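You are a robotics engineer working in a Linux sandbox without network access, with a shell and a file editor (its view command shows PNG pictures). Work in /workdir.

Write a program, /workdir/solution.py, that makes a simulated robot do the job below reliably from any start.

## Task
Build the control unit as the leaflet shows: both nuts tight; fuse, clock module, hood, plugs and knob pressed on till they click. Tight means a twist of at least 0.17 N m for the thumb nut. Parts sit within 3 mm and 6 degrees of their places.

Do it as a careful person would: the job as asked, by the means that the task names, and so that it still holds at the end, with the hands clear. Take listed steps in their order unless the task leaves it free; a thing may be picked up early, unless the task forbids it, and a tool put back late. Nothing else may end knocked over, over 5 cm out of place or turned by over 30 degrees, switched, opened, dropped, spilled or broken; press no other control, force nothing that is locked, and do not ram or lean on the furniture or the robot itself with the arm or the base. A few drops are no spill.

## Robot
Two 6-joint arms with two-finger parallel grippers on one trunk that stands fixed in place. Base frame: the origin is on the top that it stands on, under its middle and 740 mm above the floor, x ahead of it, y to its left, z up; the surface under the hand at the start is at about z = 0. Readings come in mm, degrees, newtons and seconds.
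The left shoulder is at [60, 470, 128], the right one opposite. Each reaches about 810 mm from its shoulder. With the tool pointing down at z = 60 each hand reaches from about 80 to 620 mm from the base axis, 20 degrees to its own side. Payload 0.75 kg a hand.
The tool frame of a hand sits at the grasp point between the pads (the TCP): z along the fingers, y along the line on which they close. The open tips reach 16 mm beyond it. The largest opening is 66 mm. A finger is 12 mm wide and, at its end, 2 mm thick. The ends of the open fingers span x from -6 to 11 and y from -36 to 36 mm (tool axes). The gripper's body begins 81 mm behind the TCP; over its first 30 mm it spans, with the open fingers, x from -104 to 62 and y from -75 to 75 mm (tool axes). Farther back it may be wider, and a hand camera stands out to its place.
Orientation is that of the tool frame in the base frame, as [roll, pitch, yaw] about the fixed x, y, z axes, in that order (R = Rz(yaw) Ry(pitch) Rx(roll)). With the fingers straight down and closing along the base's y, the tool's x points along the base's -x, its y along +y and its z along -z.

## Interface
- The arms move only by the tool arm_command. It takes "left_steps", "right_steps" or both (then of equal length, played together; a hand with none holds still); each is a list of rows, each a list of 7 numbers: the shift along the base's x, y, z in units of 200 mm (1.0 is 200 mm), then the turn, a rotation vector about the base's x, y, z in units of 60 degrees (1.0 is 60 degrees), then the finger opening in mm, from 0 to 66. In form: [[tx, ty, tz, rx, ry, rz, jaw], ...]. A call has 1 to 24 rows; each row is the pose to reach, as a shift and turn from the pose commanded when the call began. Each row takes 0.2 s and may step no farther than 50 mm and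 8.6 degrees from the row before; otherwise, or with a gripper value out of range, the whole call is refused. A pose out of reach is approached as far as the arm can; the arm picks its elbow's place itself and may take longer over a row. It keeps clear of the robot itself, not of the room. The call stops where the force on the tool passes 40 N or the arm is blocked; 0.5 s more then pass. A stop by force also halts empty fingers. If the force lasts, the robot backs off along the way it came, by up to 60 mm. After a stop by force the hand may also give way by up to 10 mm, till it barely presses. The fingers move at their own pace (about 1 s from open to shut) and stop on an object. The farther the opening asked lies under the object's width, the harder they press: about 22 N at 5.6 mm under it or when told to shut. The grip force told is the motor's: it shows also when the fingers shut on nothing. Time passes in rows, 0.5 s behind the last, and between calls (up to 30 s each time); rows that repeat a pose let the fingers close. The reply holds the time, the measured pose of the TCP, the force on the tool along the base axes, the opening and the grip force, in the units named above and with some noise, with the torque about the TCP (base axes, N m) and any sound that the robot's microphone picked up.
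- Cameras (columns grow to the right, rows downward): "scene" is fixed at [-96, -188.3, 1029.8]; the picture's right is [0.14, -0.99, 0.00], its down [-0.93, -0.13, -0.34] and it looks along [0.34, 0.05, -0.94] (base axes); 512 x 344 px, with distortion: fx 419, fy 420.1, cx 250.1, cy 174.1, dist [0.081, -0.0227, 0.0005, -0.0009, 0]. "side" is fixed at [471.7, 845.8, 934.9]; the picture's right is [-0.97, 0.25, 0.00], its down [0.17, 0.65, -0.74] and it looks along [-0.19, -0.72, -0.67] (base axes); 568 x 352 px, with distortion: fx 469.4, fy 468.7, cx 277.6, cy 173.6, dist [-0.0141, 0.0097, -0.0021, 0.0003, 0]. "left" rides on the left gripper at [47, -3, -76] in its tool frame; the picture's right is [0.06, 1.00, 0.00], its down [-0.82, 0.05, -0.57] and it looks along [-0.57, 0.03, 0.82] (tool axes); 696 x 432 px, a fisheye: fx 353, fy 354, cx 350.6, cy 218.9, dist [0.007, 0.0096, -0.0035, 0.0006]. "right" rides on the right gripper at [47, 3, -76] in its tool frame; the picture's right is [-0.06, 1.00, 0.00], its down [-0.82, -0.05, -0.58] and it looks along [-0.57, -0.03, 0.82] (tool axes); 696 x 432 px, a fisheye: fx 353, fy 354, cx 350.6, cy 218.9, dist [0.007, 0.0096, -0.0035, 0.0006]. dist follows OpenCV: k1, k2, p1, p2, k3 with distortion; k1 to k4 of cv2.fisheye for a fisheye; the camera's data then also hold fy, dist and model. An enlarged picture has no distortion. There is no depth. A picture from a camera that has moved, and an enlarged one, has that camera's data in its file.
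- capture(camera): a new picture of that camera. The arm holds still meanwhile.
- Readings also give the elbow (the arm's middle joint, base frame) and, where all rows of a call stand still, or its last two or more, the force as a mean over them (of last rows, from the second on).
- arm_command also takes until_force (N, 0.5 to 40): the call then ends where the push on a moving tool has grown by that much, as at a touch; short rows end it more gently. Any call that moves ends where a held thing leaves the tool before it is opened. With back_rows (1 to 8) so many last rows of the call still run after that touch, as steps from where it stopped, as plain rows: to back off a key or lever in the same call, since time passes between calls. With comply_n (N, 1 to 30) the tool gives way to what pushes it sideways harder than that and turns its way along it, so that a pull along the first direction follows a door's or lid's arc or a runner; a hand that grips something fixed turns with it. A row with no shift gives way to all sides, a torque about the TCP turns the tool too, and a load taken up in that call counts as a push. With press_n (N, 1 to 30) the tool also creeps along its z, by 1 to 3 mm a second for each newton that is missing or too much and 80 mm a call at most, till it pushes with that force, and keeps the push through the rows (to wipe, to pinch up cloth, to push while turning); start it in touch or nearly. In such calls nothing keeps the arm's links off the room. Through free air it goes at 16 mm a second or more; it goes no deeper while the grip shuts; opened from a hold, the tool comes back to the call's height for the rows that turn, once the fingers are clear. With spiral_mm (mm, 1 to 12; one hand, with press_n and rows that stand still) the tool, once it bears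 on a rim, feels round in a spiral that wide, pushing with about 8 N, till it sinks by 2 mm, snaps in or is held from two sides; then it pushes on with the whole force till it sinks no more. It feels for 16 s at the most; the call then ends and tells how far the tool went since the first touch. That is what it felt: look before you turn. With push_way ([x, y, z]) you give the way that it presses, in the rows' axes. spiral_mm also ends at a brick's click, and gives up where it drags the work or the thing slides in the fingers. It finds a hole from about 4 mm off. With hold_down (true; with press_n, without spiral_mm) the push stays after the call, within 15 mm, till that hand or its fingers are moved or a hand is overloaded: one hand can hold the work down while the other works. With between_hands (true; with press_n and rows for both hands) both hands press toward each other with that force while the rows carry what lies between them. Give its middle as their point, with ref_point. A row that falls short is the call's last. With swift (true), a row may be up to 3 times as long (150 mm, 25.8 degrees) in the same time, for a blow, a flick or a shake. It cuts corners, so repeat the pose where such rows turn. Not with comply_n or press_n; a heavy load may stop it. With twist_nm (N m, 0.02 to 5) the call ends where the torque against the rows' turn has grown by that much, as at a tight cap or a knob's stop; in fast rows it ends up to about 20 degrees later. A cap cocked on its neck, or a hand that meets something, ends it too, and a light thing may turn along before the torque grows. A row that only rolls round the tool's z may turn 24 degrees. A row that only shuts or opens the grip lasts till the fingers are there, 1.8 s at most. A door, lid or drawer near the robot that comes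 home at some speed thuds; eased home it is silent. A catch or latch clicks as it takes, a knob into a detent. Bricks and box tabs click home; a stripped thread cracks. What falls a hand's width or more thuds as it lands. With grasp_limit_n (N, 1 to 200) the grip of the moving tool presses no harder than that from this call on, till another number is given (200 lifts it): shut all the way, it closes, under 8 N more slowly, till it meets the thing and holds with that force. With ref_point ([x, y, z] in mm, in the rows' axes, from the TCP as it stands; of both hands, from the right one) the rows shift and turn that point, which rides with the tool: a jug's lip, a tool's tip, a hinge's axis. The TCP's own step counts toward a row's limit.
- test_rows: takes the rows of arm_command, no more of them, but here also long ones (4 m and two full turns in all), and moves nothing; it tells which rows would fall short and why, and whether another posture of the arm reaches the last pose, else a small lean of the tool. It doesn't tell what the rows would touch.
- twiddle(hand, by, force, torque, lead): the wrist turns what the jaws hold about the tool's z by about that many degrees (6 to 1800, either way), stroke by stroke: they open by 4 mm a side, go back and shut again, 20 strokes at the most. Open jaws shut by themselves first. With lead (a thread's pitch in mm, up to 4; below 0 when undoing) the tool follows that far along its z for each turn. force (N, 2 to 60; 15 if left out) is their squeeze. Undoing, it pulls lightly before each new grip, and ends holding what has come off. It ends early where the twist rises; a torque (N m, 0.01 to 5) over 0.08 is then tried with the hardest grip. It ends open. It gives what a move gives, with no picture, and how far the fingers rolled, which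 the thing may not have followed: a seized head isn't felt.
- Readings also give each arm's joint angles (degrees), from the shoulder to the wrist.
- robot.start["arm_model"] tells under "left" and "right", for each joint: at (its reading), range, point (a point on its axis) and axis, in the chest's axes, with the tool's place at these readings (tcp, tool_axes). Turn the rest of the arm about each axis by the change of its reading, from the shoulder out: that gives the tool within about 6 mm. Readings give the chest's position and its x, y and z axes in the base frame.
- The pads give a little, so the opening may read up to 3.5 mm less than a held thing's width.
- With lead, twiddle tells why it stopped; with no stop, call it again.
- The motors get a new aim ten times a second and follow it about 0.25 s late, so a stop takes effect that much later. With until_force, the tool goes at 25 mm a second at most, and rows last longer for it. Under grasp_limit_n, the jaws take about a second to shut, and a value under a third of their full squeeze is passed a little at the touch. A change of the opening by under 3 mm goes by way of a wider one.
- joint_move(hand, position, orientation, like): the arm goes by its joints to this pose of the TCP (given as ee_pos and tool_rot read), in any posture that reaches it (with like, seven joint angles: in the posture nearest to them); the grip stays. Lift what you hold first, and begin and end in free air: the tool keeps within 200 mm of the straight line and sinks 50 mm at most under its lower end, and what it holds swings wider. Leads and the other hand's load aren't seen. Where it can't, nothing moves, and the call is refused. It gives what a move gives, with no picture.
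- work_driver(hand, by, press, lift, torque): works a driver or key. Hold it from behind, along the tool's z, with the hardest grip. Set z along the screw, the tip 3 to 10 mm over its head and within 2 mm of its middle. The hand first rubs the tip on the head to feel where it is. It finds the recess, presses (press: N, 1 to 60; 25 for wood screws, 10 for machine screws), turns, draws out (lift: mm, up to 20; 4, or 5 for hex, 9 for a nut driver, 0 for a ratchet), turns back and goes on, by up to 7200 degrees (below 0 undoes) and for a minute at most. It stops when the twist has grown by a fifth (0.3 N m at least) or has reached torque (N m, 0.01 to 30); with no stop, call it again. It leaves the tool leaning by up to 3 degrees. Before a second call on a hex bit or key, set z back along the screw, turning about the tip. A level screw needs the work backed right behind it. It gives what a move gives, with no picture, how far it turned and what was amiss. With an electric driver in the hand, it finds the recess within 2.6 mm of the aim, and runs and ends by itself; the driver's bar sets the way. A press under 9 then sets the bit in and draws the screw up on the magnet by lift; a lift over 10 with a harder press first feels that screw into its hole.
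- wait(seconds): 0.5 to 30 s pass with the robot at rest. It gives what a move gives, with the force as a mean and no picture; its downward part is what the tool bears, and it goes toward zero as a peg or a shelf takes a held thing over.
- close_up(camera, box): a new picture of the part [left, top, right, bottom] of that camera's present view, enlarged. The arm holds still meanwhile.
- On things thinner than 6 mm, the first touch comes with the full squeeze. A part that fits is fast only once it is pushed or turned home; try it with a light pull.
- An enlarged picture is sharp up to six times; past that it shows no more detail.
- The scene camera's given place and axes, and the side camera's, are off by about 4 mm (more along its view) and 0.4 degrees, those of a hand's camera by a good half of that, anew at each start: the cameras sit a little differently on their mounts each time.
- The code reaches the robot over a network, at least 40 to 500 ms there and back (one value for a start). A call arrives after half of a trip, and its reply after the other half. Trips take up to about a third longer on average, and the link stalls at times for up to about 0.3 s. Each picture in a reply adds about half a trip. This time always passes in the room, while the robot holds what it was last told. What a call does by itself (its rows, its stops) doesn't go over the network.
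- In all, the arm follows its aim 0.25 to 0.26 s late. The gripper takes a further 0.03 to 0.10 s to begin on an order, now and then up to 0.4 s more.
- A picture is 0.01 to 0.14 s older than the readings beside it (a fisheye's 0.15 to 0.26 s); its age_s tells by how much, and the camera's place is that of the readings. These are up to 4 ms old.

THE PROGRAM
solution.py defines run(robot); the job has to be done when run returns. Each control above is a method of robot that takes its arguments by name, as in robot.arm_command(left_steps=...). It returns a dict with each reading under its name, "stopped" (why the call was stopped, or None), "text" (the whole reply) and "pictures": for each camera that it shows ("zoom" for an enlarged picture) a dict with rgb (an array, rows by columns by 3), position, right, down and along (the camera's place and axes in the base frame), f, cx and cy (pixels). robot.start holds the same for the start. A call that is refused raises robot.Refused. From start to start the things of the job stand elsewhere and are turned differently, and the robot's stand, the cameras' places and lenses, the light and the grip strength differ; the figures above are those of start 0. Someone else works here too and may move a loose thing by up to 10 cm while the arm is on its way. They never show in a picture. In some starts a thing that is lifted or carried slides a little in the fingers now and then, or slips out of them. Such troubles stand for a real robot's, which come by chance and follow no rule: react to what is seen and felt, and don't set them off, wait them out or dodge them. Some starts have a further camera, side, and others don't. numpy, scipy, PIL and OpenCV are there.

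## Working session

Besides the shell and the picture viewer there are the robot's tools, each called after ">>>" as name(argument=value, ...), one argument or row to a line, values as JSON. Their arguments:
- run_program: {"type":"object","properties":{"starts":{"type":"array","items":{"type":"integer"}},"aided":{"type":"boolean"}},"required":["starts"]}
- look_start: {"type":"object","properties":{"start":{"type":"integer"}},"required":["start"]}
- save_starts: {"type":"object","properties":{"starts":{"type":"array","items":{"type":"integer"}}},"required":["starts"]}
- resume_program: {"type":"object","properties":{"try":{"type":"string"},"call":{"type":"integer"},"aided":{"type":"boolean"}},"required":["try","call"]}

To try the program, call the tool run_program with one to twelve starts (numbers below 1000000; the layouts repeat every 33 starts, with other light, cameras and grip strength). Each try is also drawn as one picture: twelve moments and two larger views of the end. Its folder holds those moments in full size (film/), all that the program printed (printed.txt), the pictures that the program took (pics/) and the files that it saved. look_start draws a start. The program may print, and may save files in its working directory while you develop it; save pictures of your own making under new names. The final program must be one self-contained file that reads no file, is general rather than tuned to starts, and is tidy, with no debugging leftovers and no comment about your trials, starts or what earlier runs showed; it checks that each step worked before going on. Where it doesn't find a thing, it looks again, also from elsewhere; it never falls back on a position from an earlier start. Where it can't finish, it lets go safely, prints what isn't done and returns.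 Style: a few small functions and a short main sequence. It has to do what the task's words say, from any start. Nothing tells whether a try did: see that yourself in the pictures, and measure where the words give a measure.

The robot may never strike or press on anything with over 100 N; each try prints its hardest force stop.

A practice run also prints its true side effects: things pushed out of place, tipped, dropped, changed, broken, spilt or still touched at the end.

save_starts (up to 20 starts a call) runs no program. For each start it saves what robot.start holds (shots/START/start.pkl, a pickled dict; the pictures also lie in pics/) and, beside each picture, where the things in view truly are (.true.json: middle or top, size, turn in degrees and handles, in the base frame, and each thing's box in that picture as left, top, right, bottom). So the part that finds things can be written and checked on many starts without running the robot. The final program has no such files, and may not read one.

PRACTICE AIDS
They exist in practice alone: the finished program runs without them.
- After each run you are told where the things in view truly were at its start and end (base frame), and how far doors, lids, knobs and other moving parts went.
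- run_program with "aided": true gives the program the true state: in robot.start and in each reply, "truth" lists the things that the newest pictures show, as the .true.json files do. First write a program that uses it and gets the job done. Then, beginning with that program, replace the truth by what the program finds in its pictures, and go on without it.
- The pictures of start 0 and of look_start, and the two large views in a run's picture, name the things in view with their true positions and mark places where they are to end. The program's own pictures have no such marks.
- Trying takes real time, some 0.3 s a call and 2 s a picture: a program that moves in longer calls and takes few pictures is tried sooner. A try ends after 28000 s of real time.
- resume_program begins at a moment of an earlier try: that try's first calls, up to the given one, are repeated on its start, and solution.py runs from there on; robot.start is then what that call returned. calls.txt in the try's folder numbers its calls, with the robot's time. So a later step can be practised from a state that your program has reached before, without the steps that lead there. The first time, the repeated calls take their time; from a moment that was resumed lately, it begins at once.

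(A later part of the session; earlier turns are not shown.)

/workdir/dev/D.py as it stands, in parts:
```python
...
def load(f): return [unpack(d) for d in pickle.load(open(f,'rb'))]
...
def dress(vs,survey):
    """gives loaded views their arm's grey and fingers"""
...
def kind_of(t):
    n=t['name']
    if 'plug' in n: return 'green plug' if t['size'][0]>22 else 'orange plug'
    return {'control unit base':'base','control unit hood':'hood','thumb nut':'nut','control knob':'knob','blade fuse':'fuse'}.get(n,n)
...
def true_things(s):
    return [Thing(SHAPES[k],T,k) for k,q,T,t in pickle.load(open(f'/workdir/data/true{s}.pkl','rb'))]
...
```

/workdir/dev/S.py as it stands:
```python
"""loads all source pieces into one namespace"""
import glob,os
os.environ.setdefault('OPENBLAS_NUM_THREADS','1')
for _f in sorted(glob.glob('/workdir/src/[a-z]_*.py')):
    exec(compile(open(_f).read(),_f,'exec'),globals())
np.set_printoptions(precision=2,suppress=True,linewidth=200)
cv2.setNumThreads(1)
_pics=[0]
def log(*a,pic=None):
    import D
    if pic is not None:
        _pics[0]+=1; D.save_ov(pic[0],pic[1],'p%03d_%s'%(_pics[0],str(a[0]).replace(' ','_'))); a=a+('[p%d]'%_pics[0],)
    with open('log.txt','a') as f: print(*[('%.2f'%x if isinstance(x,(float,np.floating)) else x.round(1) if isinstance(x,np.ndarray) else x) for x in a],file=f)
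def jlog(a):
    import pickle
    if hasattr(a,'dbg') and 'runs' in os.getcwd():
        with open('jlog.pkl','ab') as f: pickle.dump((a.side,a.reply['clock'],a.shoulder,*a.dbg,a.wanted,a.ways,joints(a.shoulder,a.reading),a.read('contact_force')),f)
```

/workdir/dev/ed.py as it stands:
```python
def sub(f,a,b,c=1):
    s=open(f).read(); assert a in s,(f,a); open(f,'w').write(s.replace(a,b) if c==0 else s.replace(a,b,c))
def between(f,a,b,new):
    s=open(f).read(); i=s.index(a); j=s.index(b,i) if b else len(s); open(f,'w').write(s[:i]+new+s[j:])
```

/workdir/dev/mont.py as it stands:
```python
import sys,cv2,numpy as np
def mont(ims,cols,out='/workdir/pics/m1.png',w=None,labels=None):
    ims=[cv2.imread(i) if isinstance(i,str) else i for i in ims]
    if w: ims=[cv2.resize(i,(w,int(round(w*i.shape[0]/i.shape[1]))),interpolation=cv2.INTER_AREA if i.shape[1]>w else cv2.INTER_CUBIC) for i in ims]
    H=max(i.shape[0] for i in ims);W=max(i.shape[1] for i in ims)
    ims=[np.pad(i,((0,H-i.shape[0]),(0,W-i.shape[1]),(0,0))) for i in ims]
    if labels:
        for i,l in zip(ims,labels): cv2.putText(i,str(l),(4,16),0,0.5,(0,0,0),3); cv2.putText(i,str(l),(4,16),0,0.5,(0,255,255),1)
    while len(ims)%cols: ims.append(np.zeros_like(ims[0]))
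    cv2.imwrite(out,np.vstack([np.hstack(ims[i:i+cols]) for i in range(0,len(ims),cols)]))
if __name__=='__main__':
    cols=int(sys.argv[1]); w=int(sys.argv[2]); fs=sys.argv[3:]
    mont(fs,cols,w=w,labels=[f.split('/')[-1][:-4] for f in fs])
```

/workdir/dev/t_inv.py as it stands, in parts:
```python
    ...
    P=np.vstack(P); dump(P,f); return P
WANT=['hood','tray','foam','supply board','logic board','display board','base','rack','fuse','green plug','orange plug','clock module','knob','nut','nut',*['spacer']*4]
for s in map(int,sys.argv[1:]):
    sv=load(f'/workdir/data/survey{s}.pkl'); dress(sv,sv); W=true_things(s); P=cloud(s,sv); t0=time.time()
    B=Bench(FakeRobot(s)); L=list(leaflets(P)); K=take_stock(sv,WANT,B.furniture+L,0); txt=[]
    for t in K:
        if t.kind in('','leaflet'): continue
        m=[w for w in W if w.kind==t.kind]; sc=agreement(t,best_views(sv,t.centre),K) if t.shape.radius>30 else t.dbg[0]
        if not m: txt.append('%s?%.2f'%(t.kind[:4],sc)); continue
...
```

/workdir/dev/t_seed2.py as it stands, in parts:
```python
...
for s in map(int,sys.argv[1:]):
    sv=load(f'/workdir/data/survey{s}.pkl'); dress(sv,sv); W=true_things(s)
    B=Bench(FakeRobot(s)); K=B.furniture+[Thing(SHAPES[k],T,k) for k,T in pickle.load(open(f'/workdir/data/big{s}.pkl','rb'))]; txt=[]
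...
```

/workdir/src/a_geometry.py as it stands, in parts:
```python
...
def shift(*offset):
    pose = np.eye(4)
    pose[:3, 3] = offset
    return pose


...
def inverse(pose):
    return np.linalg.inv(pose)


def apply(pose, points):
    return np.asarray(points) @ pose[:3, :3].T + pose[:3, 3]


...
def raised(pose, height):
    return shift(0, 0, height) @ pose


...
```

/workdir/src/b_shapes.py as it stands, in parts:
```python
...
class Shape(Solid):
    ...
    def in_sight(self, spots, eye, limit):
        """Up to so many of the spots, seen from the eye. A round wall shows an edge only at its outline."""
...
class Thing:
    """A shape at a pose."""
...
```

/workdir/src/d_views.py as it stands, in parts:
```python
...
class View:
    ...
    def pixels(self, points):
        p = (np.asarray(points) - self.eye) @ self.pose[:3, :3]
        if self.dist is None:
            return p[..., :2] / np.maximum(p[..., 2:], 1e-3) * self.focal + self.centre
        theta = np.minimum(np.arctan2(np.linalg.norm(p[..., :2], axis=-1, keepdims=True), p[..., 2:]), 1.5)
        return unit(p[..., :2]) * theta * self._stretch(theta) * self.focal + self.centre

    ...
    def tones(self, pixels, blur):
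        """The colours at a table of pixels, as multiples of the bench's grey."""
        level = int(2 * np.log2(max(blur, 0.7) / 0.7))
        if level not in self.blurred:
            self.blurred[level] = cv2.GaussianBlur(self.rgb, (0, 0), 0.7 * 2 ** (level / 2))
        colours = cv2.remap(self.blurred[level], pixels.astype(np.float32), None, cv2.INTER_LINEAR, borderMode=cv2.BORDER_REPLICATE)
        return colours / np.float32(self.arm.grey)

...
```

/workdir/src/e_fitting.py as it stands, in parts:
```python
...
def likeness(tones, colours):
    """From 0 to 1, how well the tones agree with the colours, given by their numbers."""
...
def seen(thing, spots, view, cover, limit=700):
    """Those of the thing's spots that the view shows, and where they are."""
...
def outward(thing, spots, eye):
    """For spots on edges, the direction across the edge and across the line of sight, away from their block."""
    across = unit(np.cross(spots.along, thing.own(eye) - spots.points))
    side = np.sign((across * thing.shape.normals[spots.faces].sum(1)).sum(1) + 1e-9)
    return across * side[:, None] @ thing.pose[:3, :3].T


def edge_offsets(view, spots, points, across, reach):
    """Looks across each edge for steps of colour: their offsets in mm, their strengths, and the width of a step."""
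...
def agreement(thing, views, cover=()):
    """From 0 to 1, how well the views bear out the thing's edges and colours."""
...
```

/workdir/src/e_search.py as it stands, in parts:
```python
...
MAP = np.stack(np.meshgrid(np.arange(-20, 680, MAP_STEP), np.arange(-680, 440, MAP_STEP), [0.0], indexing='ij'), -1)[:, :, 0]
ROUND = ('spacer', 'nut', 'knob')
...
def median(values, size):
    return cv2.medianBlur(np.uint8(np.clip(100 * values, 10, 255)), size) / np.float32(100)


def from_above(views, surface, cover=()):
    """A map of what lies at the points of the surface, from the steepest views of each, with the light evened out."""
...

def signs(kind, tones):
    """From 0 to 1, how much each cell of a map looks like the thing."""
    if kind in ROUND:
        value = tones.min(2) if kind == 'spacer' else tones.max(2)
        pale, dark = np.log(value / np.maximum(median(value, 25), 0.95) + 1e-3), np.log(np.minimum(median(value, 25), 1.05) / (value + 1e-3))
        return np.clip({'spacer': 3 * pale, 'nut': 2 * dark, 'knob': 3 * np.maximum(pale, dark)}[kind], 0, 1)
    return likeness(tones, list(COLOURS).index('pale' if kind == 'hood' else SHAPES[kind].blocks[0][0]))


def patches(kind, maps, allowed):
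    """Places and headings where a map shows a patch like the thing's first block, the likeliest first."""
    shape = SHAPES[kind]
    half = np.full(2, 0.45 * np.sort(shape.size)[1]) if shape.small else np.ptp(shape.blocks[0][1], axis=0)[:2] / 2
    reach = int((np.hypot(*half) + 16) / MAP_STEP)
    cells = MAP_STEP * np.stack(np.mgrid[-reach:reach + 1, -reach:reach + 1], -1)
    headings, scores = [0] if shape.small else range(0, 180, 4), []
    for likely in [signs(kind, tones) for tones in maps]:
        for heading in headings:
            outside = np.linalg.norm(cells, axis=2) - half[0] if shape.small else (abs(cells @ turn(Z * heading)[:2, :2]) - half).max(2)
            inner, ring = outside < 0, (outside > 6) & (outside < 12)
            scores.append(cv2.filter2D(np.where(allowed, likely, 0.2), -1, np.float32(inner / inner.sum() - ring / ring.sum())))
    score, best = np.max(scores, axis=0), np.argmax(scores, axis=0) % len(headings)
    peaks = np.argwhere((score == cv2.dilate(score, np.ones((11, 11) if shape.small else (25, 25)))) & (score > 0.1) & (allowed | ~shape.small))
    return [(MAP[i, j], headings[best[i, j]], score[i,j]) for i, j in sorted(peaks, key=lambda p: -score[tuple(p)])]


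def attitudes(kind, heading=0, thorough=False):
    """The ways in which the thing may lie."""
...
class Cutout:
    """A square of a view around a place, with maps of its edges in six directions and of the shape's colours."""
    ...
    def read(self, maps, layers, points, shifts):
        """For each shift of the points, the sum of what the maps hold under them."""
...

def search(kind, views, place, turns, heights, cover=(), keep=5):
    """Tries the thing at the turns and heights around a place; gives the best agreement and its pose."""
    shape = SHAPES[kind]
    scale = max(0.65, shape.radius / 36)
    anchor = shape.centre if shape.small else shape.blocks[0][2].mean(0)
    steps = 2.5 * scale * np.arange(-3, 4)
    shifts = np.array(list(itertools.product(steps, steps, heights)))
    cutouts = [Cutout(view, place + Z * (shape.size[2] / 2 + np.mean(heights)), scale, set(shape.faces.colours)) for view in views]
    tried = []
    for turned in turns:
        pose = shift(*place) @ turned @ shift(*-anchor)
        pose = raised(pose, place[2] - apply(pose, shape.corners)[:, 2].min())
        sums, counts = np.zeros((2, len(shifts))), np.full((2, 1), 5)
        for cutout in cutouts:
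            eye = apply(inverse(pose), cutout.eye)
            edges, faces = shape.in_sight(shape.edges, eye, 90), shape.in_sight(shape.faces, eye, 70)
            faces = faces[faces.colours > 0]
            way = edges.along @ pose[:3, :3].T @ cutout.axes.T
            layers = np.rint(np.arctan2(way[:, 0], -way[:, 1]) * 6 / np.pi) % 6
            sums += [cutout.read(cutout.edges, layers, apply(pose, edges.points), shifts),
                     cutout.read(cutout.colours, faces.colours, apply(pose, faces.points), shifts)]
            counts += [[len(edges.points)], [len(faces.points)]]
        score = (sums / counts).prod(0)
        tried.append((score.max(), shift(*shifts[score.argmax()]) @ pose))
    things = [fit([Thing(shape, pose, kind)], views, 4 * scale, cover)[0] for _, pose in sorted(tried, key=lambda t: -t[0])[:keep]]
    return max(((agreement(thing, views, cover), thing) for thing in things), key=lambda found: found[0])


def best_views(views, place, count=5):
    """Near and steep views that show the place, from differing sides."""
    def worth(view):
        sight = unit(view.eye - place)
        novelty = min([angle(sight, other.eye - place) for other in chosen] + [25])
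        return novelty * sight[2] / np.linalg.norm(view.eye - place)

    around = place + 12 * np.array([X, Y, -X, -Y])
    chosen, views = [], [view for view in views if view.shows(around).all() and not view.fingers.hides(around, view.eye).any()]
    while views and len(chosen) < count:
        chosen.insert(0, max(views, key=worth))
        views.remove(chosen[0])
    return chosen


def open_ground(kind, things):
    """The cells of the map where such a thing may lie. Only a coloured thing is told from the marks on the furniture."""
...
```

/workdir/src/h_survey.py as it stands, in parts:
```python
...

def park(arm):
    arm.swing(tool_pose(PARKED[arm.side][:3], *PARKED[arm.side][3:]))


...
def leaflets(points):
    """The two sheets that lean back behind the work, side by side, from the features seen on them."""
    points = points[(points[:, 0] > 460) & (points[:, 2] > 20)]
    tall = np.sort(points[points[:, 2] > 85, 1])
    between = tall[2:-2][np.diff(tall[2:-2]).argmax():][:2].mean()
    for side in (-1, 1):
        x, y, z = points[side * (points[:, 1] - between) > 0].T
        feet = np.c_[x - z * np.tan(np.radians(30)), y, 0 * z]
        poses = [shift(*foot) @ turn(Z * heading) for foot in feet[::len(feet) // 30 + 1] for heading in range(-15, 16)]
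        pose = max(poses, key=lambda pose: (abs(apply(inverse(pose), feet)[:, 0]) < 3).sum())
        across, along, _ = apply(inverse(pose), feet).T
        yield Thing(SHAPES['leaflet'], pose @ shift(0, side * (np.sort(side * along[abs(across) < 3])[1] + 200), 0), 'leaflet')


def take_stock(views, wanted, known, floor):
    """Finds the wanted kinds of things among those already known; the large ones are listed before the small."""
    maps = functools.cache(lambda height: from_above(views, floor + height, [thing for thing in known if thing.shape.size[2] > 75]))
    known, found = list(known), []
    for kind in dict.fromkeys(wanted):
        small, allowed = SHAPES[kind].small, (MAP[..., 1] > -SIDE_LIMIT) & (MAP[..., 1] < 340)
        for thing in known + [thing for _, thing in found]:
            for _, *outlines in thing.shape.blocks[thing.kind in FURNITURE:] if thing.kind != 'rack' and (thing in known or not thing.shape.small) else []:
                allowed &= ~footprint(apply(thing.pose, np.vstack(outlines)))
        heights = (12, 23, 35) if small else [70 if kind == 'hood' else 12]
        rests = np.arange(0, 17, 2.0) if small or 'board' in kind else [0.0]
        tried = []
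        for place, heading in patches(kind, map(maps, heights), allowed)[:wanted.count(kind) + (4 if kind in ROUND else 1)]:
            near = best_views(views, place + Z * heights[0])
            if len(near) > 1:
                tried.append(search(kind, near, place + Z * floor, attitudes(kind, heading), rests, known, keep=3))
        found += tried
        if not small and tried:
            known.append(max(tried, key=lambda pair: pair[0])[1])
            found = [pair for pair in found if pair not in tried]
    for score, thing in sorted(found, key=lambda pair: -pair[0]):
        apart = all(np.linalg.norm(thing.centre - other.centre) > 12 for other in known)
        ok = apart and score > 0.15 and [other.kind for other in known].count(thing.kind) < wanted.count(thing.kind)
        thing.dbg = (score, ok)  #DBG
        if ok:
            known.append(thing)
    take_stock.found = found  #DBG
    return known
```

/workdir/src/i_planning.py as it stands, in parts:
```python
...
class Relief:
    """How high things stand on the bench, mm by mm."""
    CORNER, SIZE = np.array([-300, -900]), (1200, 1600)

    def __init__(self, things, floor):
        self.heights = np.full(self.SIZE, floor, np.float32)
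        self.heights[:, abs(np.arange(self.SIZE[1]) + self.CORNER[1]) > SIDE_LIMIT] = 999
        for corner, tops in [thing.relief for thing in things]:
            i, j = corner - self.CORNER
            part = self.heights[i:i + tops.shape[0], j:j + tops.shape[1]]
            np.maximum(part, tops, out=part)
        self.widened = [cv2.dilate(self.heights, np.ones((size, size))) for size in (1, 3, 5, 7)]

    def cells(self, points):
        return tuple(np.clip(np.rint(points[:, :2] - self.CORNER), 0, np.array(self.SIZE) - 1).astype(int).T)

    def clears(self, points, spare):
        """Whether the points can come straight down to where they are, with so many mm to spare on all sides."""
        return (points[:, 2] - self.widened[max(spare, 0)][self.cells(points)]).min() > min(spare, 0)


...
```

View /workdir/pics/m1.png

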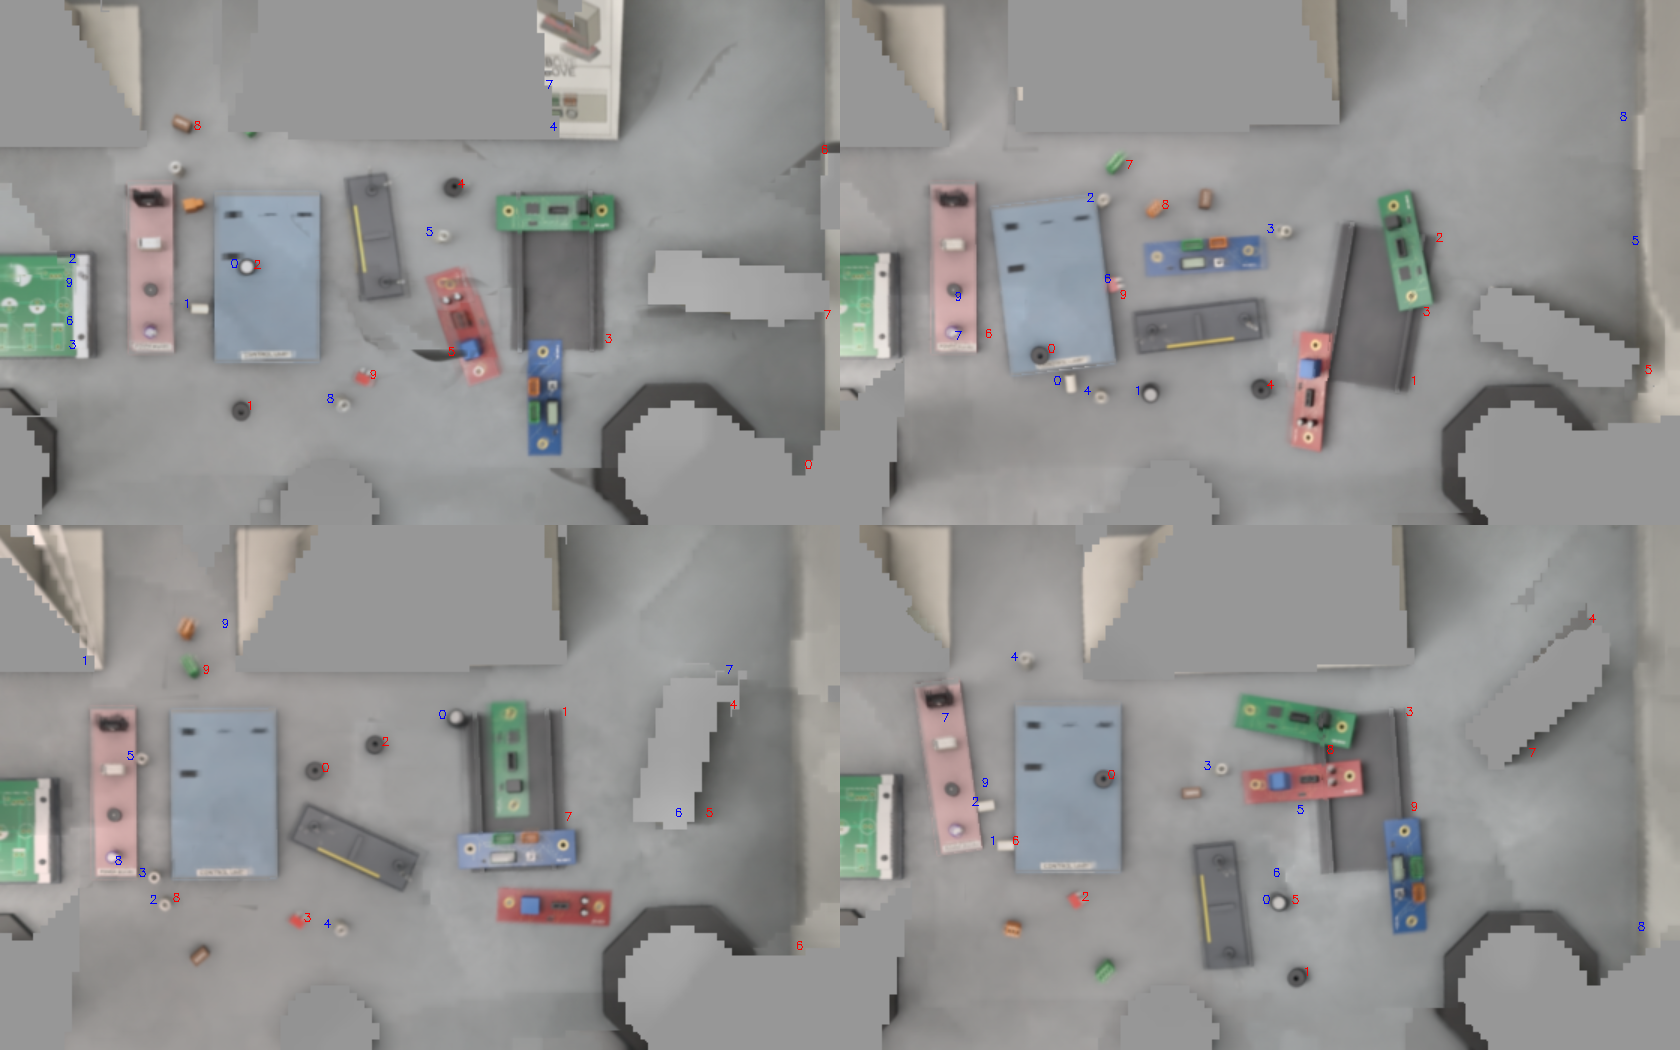

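```bash
cd /workdir; python3 - <<'EOF'
import sys; sys.path.insert(0,'dev')
from ed import *
f='src/e_search.py'
between(f,"def signs(","def patches(",'''def signs(kind, tones):
    """From 0 to 1, how much each cell of a map looks like the thing."""
    if kind == 'spacer':
        return np.clip(3 * np.log(tones.min(2) / np.maximum(median(tones.min(2), 25), 0.95) + 1e-3), 0, 1)
    if kind == 'nut':
        return np.clip(2 * np.log(np.minimum(median(tones.max(2), 25), 1.05) / (tones.max(2) + 1e-3)), 0, 1)
    return likeness(tones, list(COLOURS).index('pale' if kind == 'hood' else SHAPES[kind].blocks[0][0]))


''')
sub(f,"headings[best[i, j]], score[i,j])","headings[best[i, j]])")
sub(f,"& (allowed | ~shape.small))","& (allowed | (not shape.small)))")
between(f,"def search(","def best_views(",'''def credit(thing, views, cover, relief):
    """The agreement, less for a part that would hang in the air or be sunk in something."""
    points = apply(thing.pose, thing.shape.edges.points)
    clearance = (points[:, 2] - relief.heights[relief.cells(points)]).min()
    return agreement(thing, views, cover) * (0.7 + 0.3 * np.exp(-(clearance / 3.5) ** 2))


def search(kind, views, place, turns, cover, relief, keep=4):
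    """Tries the thing at the turns, around a place and a little above it; gives the best credit and the thing there."""
    shape = SHAPES[kind]
    scale = max(0.65, shape.radius / 36)
    anchor = shape.centre if shape.small else shape.blocks[0][2].mean(0)
    steps, heights = 2.5 * scale * np.arange(-3, 4), np.arange(0, 17, 2) if shape.small or 'board' in kind else [0]
    shifts = np.array(list(itertools.product(steps, steps, heights)))
    cutouts = [Cutout(view, place + Z * (shape.size[2] / 2 + np.mean(heights)), scale, set(shape.faces.colours)) for view in views]
    tried = []
    for turned in turns:
        pose = shift(*place) @ turned @ shift(*-anchor)
        pose = raised(pose, place[2] - apply(pose, shape.corners)[:, 2].min())
        sums, counts = np.zeros((2, len(shifts))), np.full((2, 1), 5)
        for cutout in cutouts:
            eye = apply(inverse(pose), cutout.eye)
            edges, faces = shape.in_sight(shape.edges, eye, 90), shape.in_sight(shape.faces, eye, 70)
            faces = faces[faces.colours > 0]
            way = edges.along @ pose[:3, :3].T @ cutout.axes.T
            layers = np.rint(np.arctan2(way[:, 0], -way[:, 1]) * 6 / np.pi) % 6
            sums += [cutout.read(cutout.edges, layers, apply(pose, edges.points), shifts),
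                     cutout.read(cutout.colours, faces.colours, apply(pose, faces.points), shifts)]
            counts += [[len(edges.points)], [len(faces.points)]]
        score = (sums / counts).prod(0)
        tried.append((score.max(), shift(*shifts[score.argmax()]) @ pose))
    poses = [pose for _, pose in sorted(tried, key=lambda pair: -pair[0])]
    upright = [pose for pose in poses[keep:] if pose[2, 2] > 0.999][:1]
    things = [fit([Thing(shape, pose, kind)], views, 4 * scale, cover)[0] for pose in poses[:keep] + upright]
    return max(((credit(thing, views, cover, relief), thing) for thing in things), key=lambda pair: pair[0])


''')
f='src/h_survey.py'
sub(f,"(points[:, 2] > 20)]","(points[:, 2] > 32)]")
between(f,"def take_stock(",None,'''def candidates(kinds, views, known, floor):
    """The credit and the thing at each of the likeliest places for one of these kinds."""
    relief, tall = Relief(known, floor), [thing for thing in known if thing.shape.size[2] > 75]
    furniture = Relief([thing for thing in known if thing.kind in FURNITURE], floor)
    surface = MAP + Z * np.minimum(furniture.heights[furniture.cells(MAP.reshape(-1, 3))], floor + 14).reshape(*MAP.shape[:2], 1)
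    for sought in set(kinds) - {'knob'} | ({'nut', 'spacer'} if 'knob' in kinds else set()):
        heights, count = SOUGHT.get(sought, ([13], 2))
        maps = [from_above(views, (surface if SHAPES[sought].small else MAP) + Z * height, tall) for height in heights]
        for place, heading in patches(sought, maps, open_ground(sought, known))[:count]:
            near = best_views(views, place + Z * heights[0])
            for kind in set(kinds) & {sought, 'knob' * (sought in ROUND)} if len(near) > 1 else []:
                yield search(kind, near, place + Z * floor, attitudes(kind, heading), known, relief)


def take_stock(views, wanted, known, floor):
    """Finds things of the wanted kinds among the known ones: the large one by one, then the small, the surest first."""
    found, wanted = [], list(wanted)
    for kinds in [[kind] for kind in wanted if not SHAPES[kind].small] + [[kind for kind in wanted if SHAPES[kind].small]]:
        for score, thing in sorted(candidates(kinds, views, known + found, floor), key=lambda pair: -pair[0]):
            apart = all(np.linalg.norm(thing.centre - other.centre) > 12 for other in known + found)
            thing.dbg = (score, apart and score > 0.15 and thing.kind in wanted); take_stock.__dict__.setdefault('found', []).append((score, thing))  #DBG
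            if apart and score > 0.15 and thing.kind in wanted:
                found.append(thing)
                wanted.remove(thing.kind)
    return found
''')
sub(f,"\n\ndef park(","""# The heights at which a kind is looked for, and at how many places.
SOUGHT = {'hood': ([70], 5), 'rack': ([8], 3), 'fuse': ([5], 2), 'nut': ([13], 5), 'spacer': ([13, 22], 10)}


def park(""")
sub('dev/t_inv.py',"WANT=['hood','tray','foam',","WANT=['tray','foam','hood',")
sub('dev/t_inv.py',"K=take_stock(sv,WANT,B.furniture+L,0)","take_stock.found=[]; K=L+take_stock(sv,WANT,B.furniture+L,0)")
sub('dev/t_inv.py',"sc=agreement(t,best_views(sv,t.centre),K) if t.shape.radius>30 else t.dbg[0]","sc=t.dbg[0]")
EOF
(python3 dev/t_inv.py 4 5 0 1 2 3 6 >/tmp/o1 2>&1 & python3 dev/t_inv.py 7 11 17 9 10 14 16 > /tmp/o2 2>&1; wait); cat /tmp/o1 /tmp/o2 | sed 's/np.float64//g'
```

```text
Traceback (most recent call last):
  File "/workdir/dev/t_inv.py", line 18, in <module>
    B=Bench(FakeRobot(s)); L=list(leaflets(P)); take_stock.found=[]; K=L+take_stock(sv,WANT,B.furniture+L,0); txt=[]
                                                                         ~~~~~~~~~~^^^^^^^^^^^^^^^^^^^^^^^^^
  File "/workdir/src/h_survey.py", line 68, in take_stock
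    for score, thing in sorted(candidates(kinds, views, known + found, floor), key=lambda pair: -pair[0]):
                        ~~~~~~^^^^^^^^^^^^^^^^^^^^^^^^^^^^^^^^^^^^^^^^^^^^^^^^^^^^^^^^^^^^^^^^^^^^^^^^^^^
  File "/workdir/src/h_survey.py", line 52, in candidates
    relief, tall = Relief(known, floor), [thing for thing in known if thing.shape.size[2] > 75]
                   ~~~~~~^^^^^^^^^^^^^^
  File "/workdir/src/i_planning.py", line 44, in __init__
    np.maximum(part, tops, out=part)
    ~~~~~~~~~~^^^^^^^^^^^^^^^^^^^^^^
ValueError: operands could not be broadcast together with shapes (167,401) (167,429) (167,401) 
Traceback (most recent call last):
  File "/workdir/dev/t_inv.py", line 18, in <module>
    B=Bench(FakeRobot(s)); L=list(leaflets(P)); take_stock.found=[]; K=L+take_stock(sv,WANT,B.furniture+L,0); txt=[]
                                                                         ~~~~~~~~~~^^^^^^^^^^^^^^^^^^^^^^^^^
  File "/workdir/src/h_survey.py", line 68, in take_stock
    for score, thing in sorted(candidates(kinds, views, known + found, floor), key=lambda pair: -pair[0]):
                        ~~~~~~^^^^^^^^^^^^^^^^^^^^^^^^^^^^^^^^^^^^^^^^^^^^^^^^^^^^^^^^^^^^^^^^^^^^^^^^^^^
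  File "/workdir/src/h_survey.py", line 52, in candidates
    relief, tall = Relief(known, floor), [thing for thing in known if thing.shape.size[2] > 75]
                   ~~~~~~^^^^^^^^^^^^^^
  File "/workdir/src/i_planning.py", line 44, in __init__
    np.maximum(part, tops, out=part)
    ~~~~~~~~~~^^^^^^^^^^^^^^^^^^^^^^
ValueError: operands could not be broadcast together with shapes (167,399) (167,430) (167,399) 
```

```bash
cd /workdir; sed -i 's/CORNER, SIZE = np.array(\[-300, -900\]), (1200, 1600)/CORNER, SIZE = np.array([-300, -900]), (1200, 1800)/' src/i_planning.py
(python3 dev/t_inv.py 4 5 0 1 2 3 6 >/tmp/o1 2>&1 & python3 dev/t_inv.py 7 11 17 9 10 14 16 > /tmp/o2 2>&1; wait); cat /tmp/o1 /tmp/o2 | sed 's/np.float64//g'
```

```text
Still running in the background as job /tmp/bash_jobs.1000/a966f97ca385 (pid 4219).
```

```bash
cd /workdir; cat solution.py; cat /tmp/o1 /tmp/o2 | sed 's/np.float64//g'
```

```text
import sys,os; sys.path.insert(0,'/workdir/dev')
from D import *
def run(robot):
    L,R=arms=quick_arms(robot); s=start_no(); A,O=(R,L) if s%2==0 else (L,R); park(O); log={}; rng=np.random.default_rng(s); sg=1 if A is R else -1
    for place,hd,pitch in (((230,-40*sg,150),0,0),((340,-110*sg,150),60*sg,0),((250,-90*sg,150),-60*sg,35)):
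        for name,d0,dead,gr in (('a',0.2,0.0,1),('b',0.25,0.35,0.8),('c',0.15,0.35,0.8),('d',0.2,0.35,0.6)):
            T=nudged(tool_pose(place,hd,pitch),np.r_[rng.normal(0,6,2),0,0,0,rng.normal(0,4)])
            A.swing(raised(T,40)); A.slide(raised(T,10),speed=100); A.push(T,speed=40); want=T; E=[gap(T,A.pose)]; way=A.ways[0]
            rad=(T[:3,3]-A.shoulder)*[1,1,0]; r=np.linalg.norm(rad); rad/=r; tan=np.cross(Z,rad)
            for k in range(5):
                e=gap(A.pose,want)[:3]; et=e@tan; want=raised(T,-6*(k+1))
                if abs(et)>dead: et+=np.radians(d0)*r*(np.sign(et)-way); way=np.sign(et)
                else: et=0
                d=tan*et+rad*(e@rad)*gr-6*Z
                A.play([shift(*d*f)@A.aim for f in(.5,.9,1,1)]); g=gap(want,A.pose); E.append(g); g[:2]=g[:3]@rad,g[:3]@tan
            A.ways[0]=way; A.take_bearings()
            log.setdefault(name+str(pitch),[]).append(E)
    dump(log,'log.pkl')
4 86s tray?0.51 foam?0.51 hood0.63 supp0.37 logi0.36 disp0.39 base0.24 rack?0.30 spac0.62 fuse0.60 nut0.58 nut0.57 spac0.53 spac0.52 spac0.48 gree0.42 cloc0.37 knob0.36 oran0.32   rej ((0.34), 'spacer')
5 88s tray?0.47 foam?0.45 hood0.44 supp0.51 logi0.33 disp0.40 base0.27 rack?0.33 cloc0.64 nut0.59 spac0.54 nut0.52 oran0.43 fuse0.41 spac0.39 spac0.38 gree0.38 spac0.37 knob0.36   rej ((0.33), 'spacer')
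0 92s tray?0.43 foam?0.45 hood0.66 supp0.35 logi0.43 disp0.47 base0.29 rack?0.39 fuse0.61 cloc0.60 nut0.55 spac0.49 spac0.49 nut0.49 spac0.48 gree0.42 knob0.39 spac0.37 oran0.19   rej ((0.25), 'spacer')
1 88s tray?0.38 foam?0.51 hood0.59 supp0.61 logi0.41 disp0.27 base0.44 rack?0.43 cloc0.71 fuse0.63 nut0.53 spac0.52 nut0.47 spac0.47 spac0.44 gree0.44 spac0.41 knob0.40 oran0.34   rej ((0.41), 'rack')
2 93s tray?0.41 foam?0.48 hood0.58 supp0.38 logi0.57 disp0.29 base0.34 rack?0.39 spac0.54 fuse0.52 nut0.51 cloc0.47 nut0.46 spac0.46 knob0.44 spac0.43 spac0.40 gree0.38 oran0.22   rej ((0.31), 'spacer')
3 89s tray?0.38 foam?0.49 hood0.41 supp0.41 logi0.46 disp0.39 base0.29 rack?0.37 spac0.61 nut0.57 knob0.47 nut0.47 fuse0.45 spac0.42 spac0.40 gree0.40 spac0.38 cloc0.36 oran0.20   rej ((0.28), 'spacer')
6 93s tray?0.41 foam?0.47 hood0.57 supp0.42 logi0.45 disp0.41 base0.29 rack?0.37 fuse0.58 cloc0.56 spac0.53 nut0.52 spac0.45 knob0.43 spac0.42 spac0.41 gree0.36 nut0.33 oran0.26   rej ((0.33), 'spacer')
7 87s tray?0.36 foam?0.45 hood0.44 supp0.43 logi0.36 disp0.34 base0.27 rack?0.34 spac0.60 nut0.52 spac0.48 nut0.46 cloc0.42 knob0.41 spac0.40 fuse0.39 gree0.37 spac0.36 oran0.30[OFF 4mm 169deg]   rej ((0.25), 'knob')
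11 88s tray?0.48 foam?0.53 hood0.53 supp0.57 logi0.57 disp0.47 base0.29 rack?0.39 fuse0.62 nut0.56 nut0.52 cloc0.50 spac0.46 knob0.44 oran0.43[OFF 4mm 180deg] spac0.42 gree0.41 spac0.40 spac0.39   rej ((0.16), 'nut')
17 84s tray?0.53 foam?0.48 hood0.47 supp0.35 logi0.28 disp0.49 base0.28 rack?0.40 fuse0.67 cloc0.61 nut0.51 spac0.45 spac0.43 spac0.43 spac0.40 knob0.38 gree0.37 nut0.33 oran0.32   rej ((0.34), 'spacer')
9 95s tray?0.50 foam?0.45 hood0.59 supp0.41 logi0.57 disp0.54 base0.30 rack?0.40 cloc0.60 fuse0.58 spac0.51 nut0.49 spac0.48 spac0.47 spac0.42 gree0.39 nut0.37[OFF 1mm 21deg] oran0.35[OFF 3mm 172deg] knob0.35   rej ((0.22), 'spacer')
10 93s tray?0.32 foam?0.44 hood0.52 supp0.47 logi0.31 disp0.18 base0.28 rack?0.18 cloc0.59 nut0.55 fuse0.51 spac0.42 nut0.40 spac0.39 spac0.37 spac0.35 knob0.33[OFF 2mm 12deg] gree0.32 oran0.28   rej ((0.31), 'knob')
14 91s tray?0.41 foam?0.46 hood0.60 supp0.53 logi0.55 disp0.49 base0.32 rack?0.33 spac0.60 spac0.58 fuse0.58 nut0.55 cloc0.53 spac0.46 knob0.42 spac0.39 gree0.37 nut0.33 oran0.32   rej ((0.24), 'spacer')
16 96s tray?0.41 foam?0.46 hood0.67 supp0.39 logi0.61 disp0.52 base0.31 rack?0.38 cloc0.64 fuse0.53 nut0.51 spac0.47 nut0.46 spac0.43 gree0.40 spac0.40 spac0.40 knob0.38 oran0.33[OFF 2mm 169deg]   rej ((0.33), 'spacer')
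```

```bash
cd /workdir; cat > /tmp/t.py <<'EOF'
import sys; sys.path[:0]=['/workdir/dev']
from D import *
from mont import mont
ims=[]
for s in (0,2,3,7,11,6):
    sv=load(f'/workdir/data/survey{s}.pkl'); dress(sv,sv); W=true_things(s); t=[w for w in W if w.kind=='orange plug'][0]; vs=best_views(sv,t.centre); t,=fit([t],vs,2)
    E=[];C=[];H=[]
    for v in vs:
        sp,P=seen(t,t.shape.edges,v,[]); o,st,step=edge_offsets(v,sp,P,outward(t,sp,v.eye),1.5); E.append(np.c_[(st*np.exp(-.5*(o/max(.5,1.2*step))**2)).max(1),sp.colours])
        sp,P=seen(t,t.shape.faces,v,[],400); tn=v.tones(v.pixels(P)[None],1); C.append(np.c_[likeness(tn,sp.colours)[0],sp.colours,cv2.cvtColor(tn,cv2.COLOR_RGB2HSV)[0],t.shape.normals[sp.faces[:,0],2]])
        c=v.pixels(t.centre).astype(int); im=(np.clip(v.rgb/v.arm.grey*0.5,0,1)**0.75*255).astype(np.uint8)[...,::-1]; ims.append(cv2.resize(np.pad(im,((30,30),(30,30),(0,0)))[c[1]:c[1]+60,c[0]:c[0]+60],None,fx=3,fy=3,interpolation=cv2.INTER_CUBIC))
    E=np.vstack(E);C=np.vstack(C); n=list(COLOURS)
    print(s,'edges',[(n[int(c)],(E[:,1]==c).sum(),E[E[:,1]==c,0].mean().round(2)) for c in np.unique(E[:,1])],'col',[(n[int(c)],(C[:,1]==c).sum(),C[C[:,1]==c,0].mean().round(2)) for c in np.unique(C[:,1])])
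    o=C[C[:,1]==n.index('orange')]
    print('   top',np.percentile(o[o[:,5]>.9,2:5],[20,50,80],axis=0).T.ravel(),'side',np.percentile(o[o[:,5]<.9,2:5],[20,50,80],axis=0).T.ravel())
mont(ims,10)
EOF
python3 /tmp/t.py | sed 's/np.float64//g;s/np.int64//g'
```

```text
0 edges [('black', (210), (0.27)), ('pale', (300), (0.21)), ('orange', (777), (0.49))] col [('black', (84), (0.0)), ('pale', (70), (0.19)), ('orange', (467), (0.68))]
   top [19.97 21.27 23.5   0.39  0.45  0.51  1.46  1.62  1.74] side [18.79 20.13 21.22  0.36  0.54  0.63  0.63  0.83  1.05]
2 edges [('black', (204), (0.29)), ('pale', (293), (0.2)), ('orange', (768), (0.52))] col [('black', (83), (0.0)), ('pale', (72), (0.26)), ('orange', (473), (0.7))]
   top [19.43 21.4  23.56  0.39  0.45  0.52  1.43  1.59  1.74] side [19.28 20.79 22.86  0.46  0.56  0.61  0.58  0.77  1.  ]
3 edges [('black', (210), (0.29)), ('pale', (300), (0.19)), ('orange', (818), (0.51))] col [('black', (84), (0.0)), ('pale', (71), (0.18)), ('orange', (457), (0.69))]
   top [20.76 22.01 23.52  0.39  0.45  0.53  1.39  1.52  1.67] side [19.44 20.66 21.7   0.46  0.6   0.69  0.79  0.89  1.06]
7 edges [('black', (210), (0.31)), ('pale', (300), (0.19)), ('orange', (804), (0.54))] col [('black', (81), (0.0)), ('pale', (66), (0.1)), ('orange', (476), (0.77))]
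   top [22.04 23.13 24.43  0.4   0.48  0.55  1.38  1.5   1.6 ] side [19.79 21.01 21.99  0.49  0.65  0.73  0.79  0.9   1.06]
11 edges [('black', (126), (0.33)), ('pale', (180), (0.17)), ('orange', (657), (0.71))] col [('black', (45), (0.0)), ('pale', (32), (0.01)), ('orange', (402), (0.88))]
   top [22.89 23.53 25.34  0.45  0.54  0.61  1.35  1.45  1.55] side [19.67 20.81 21.77  0.52  0.69  0.74  0.66  0.82  1.02]
6 edges [('black', (210), (0.29)), ('pale', (300), (0.14)), ('orange', (789), (0.54))] col [('black', (81), (0.0)), ('pale', (64), (0.01)), ('orange', (473), (0.84))]
   top [20.83 21.64 22.24  0.43  0.51  0.58  1.45  1.6   1.75] side [20.54 22.16 23.    0.49  0.65  0.76  0.79  1.07  1.21]
```

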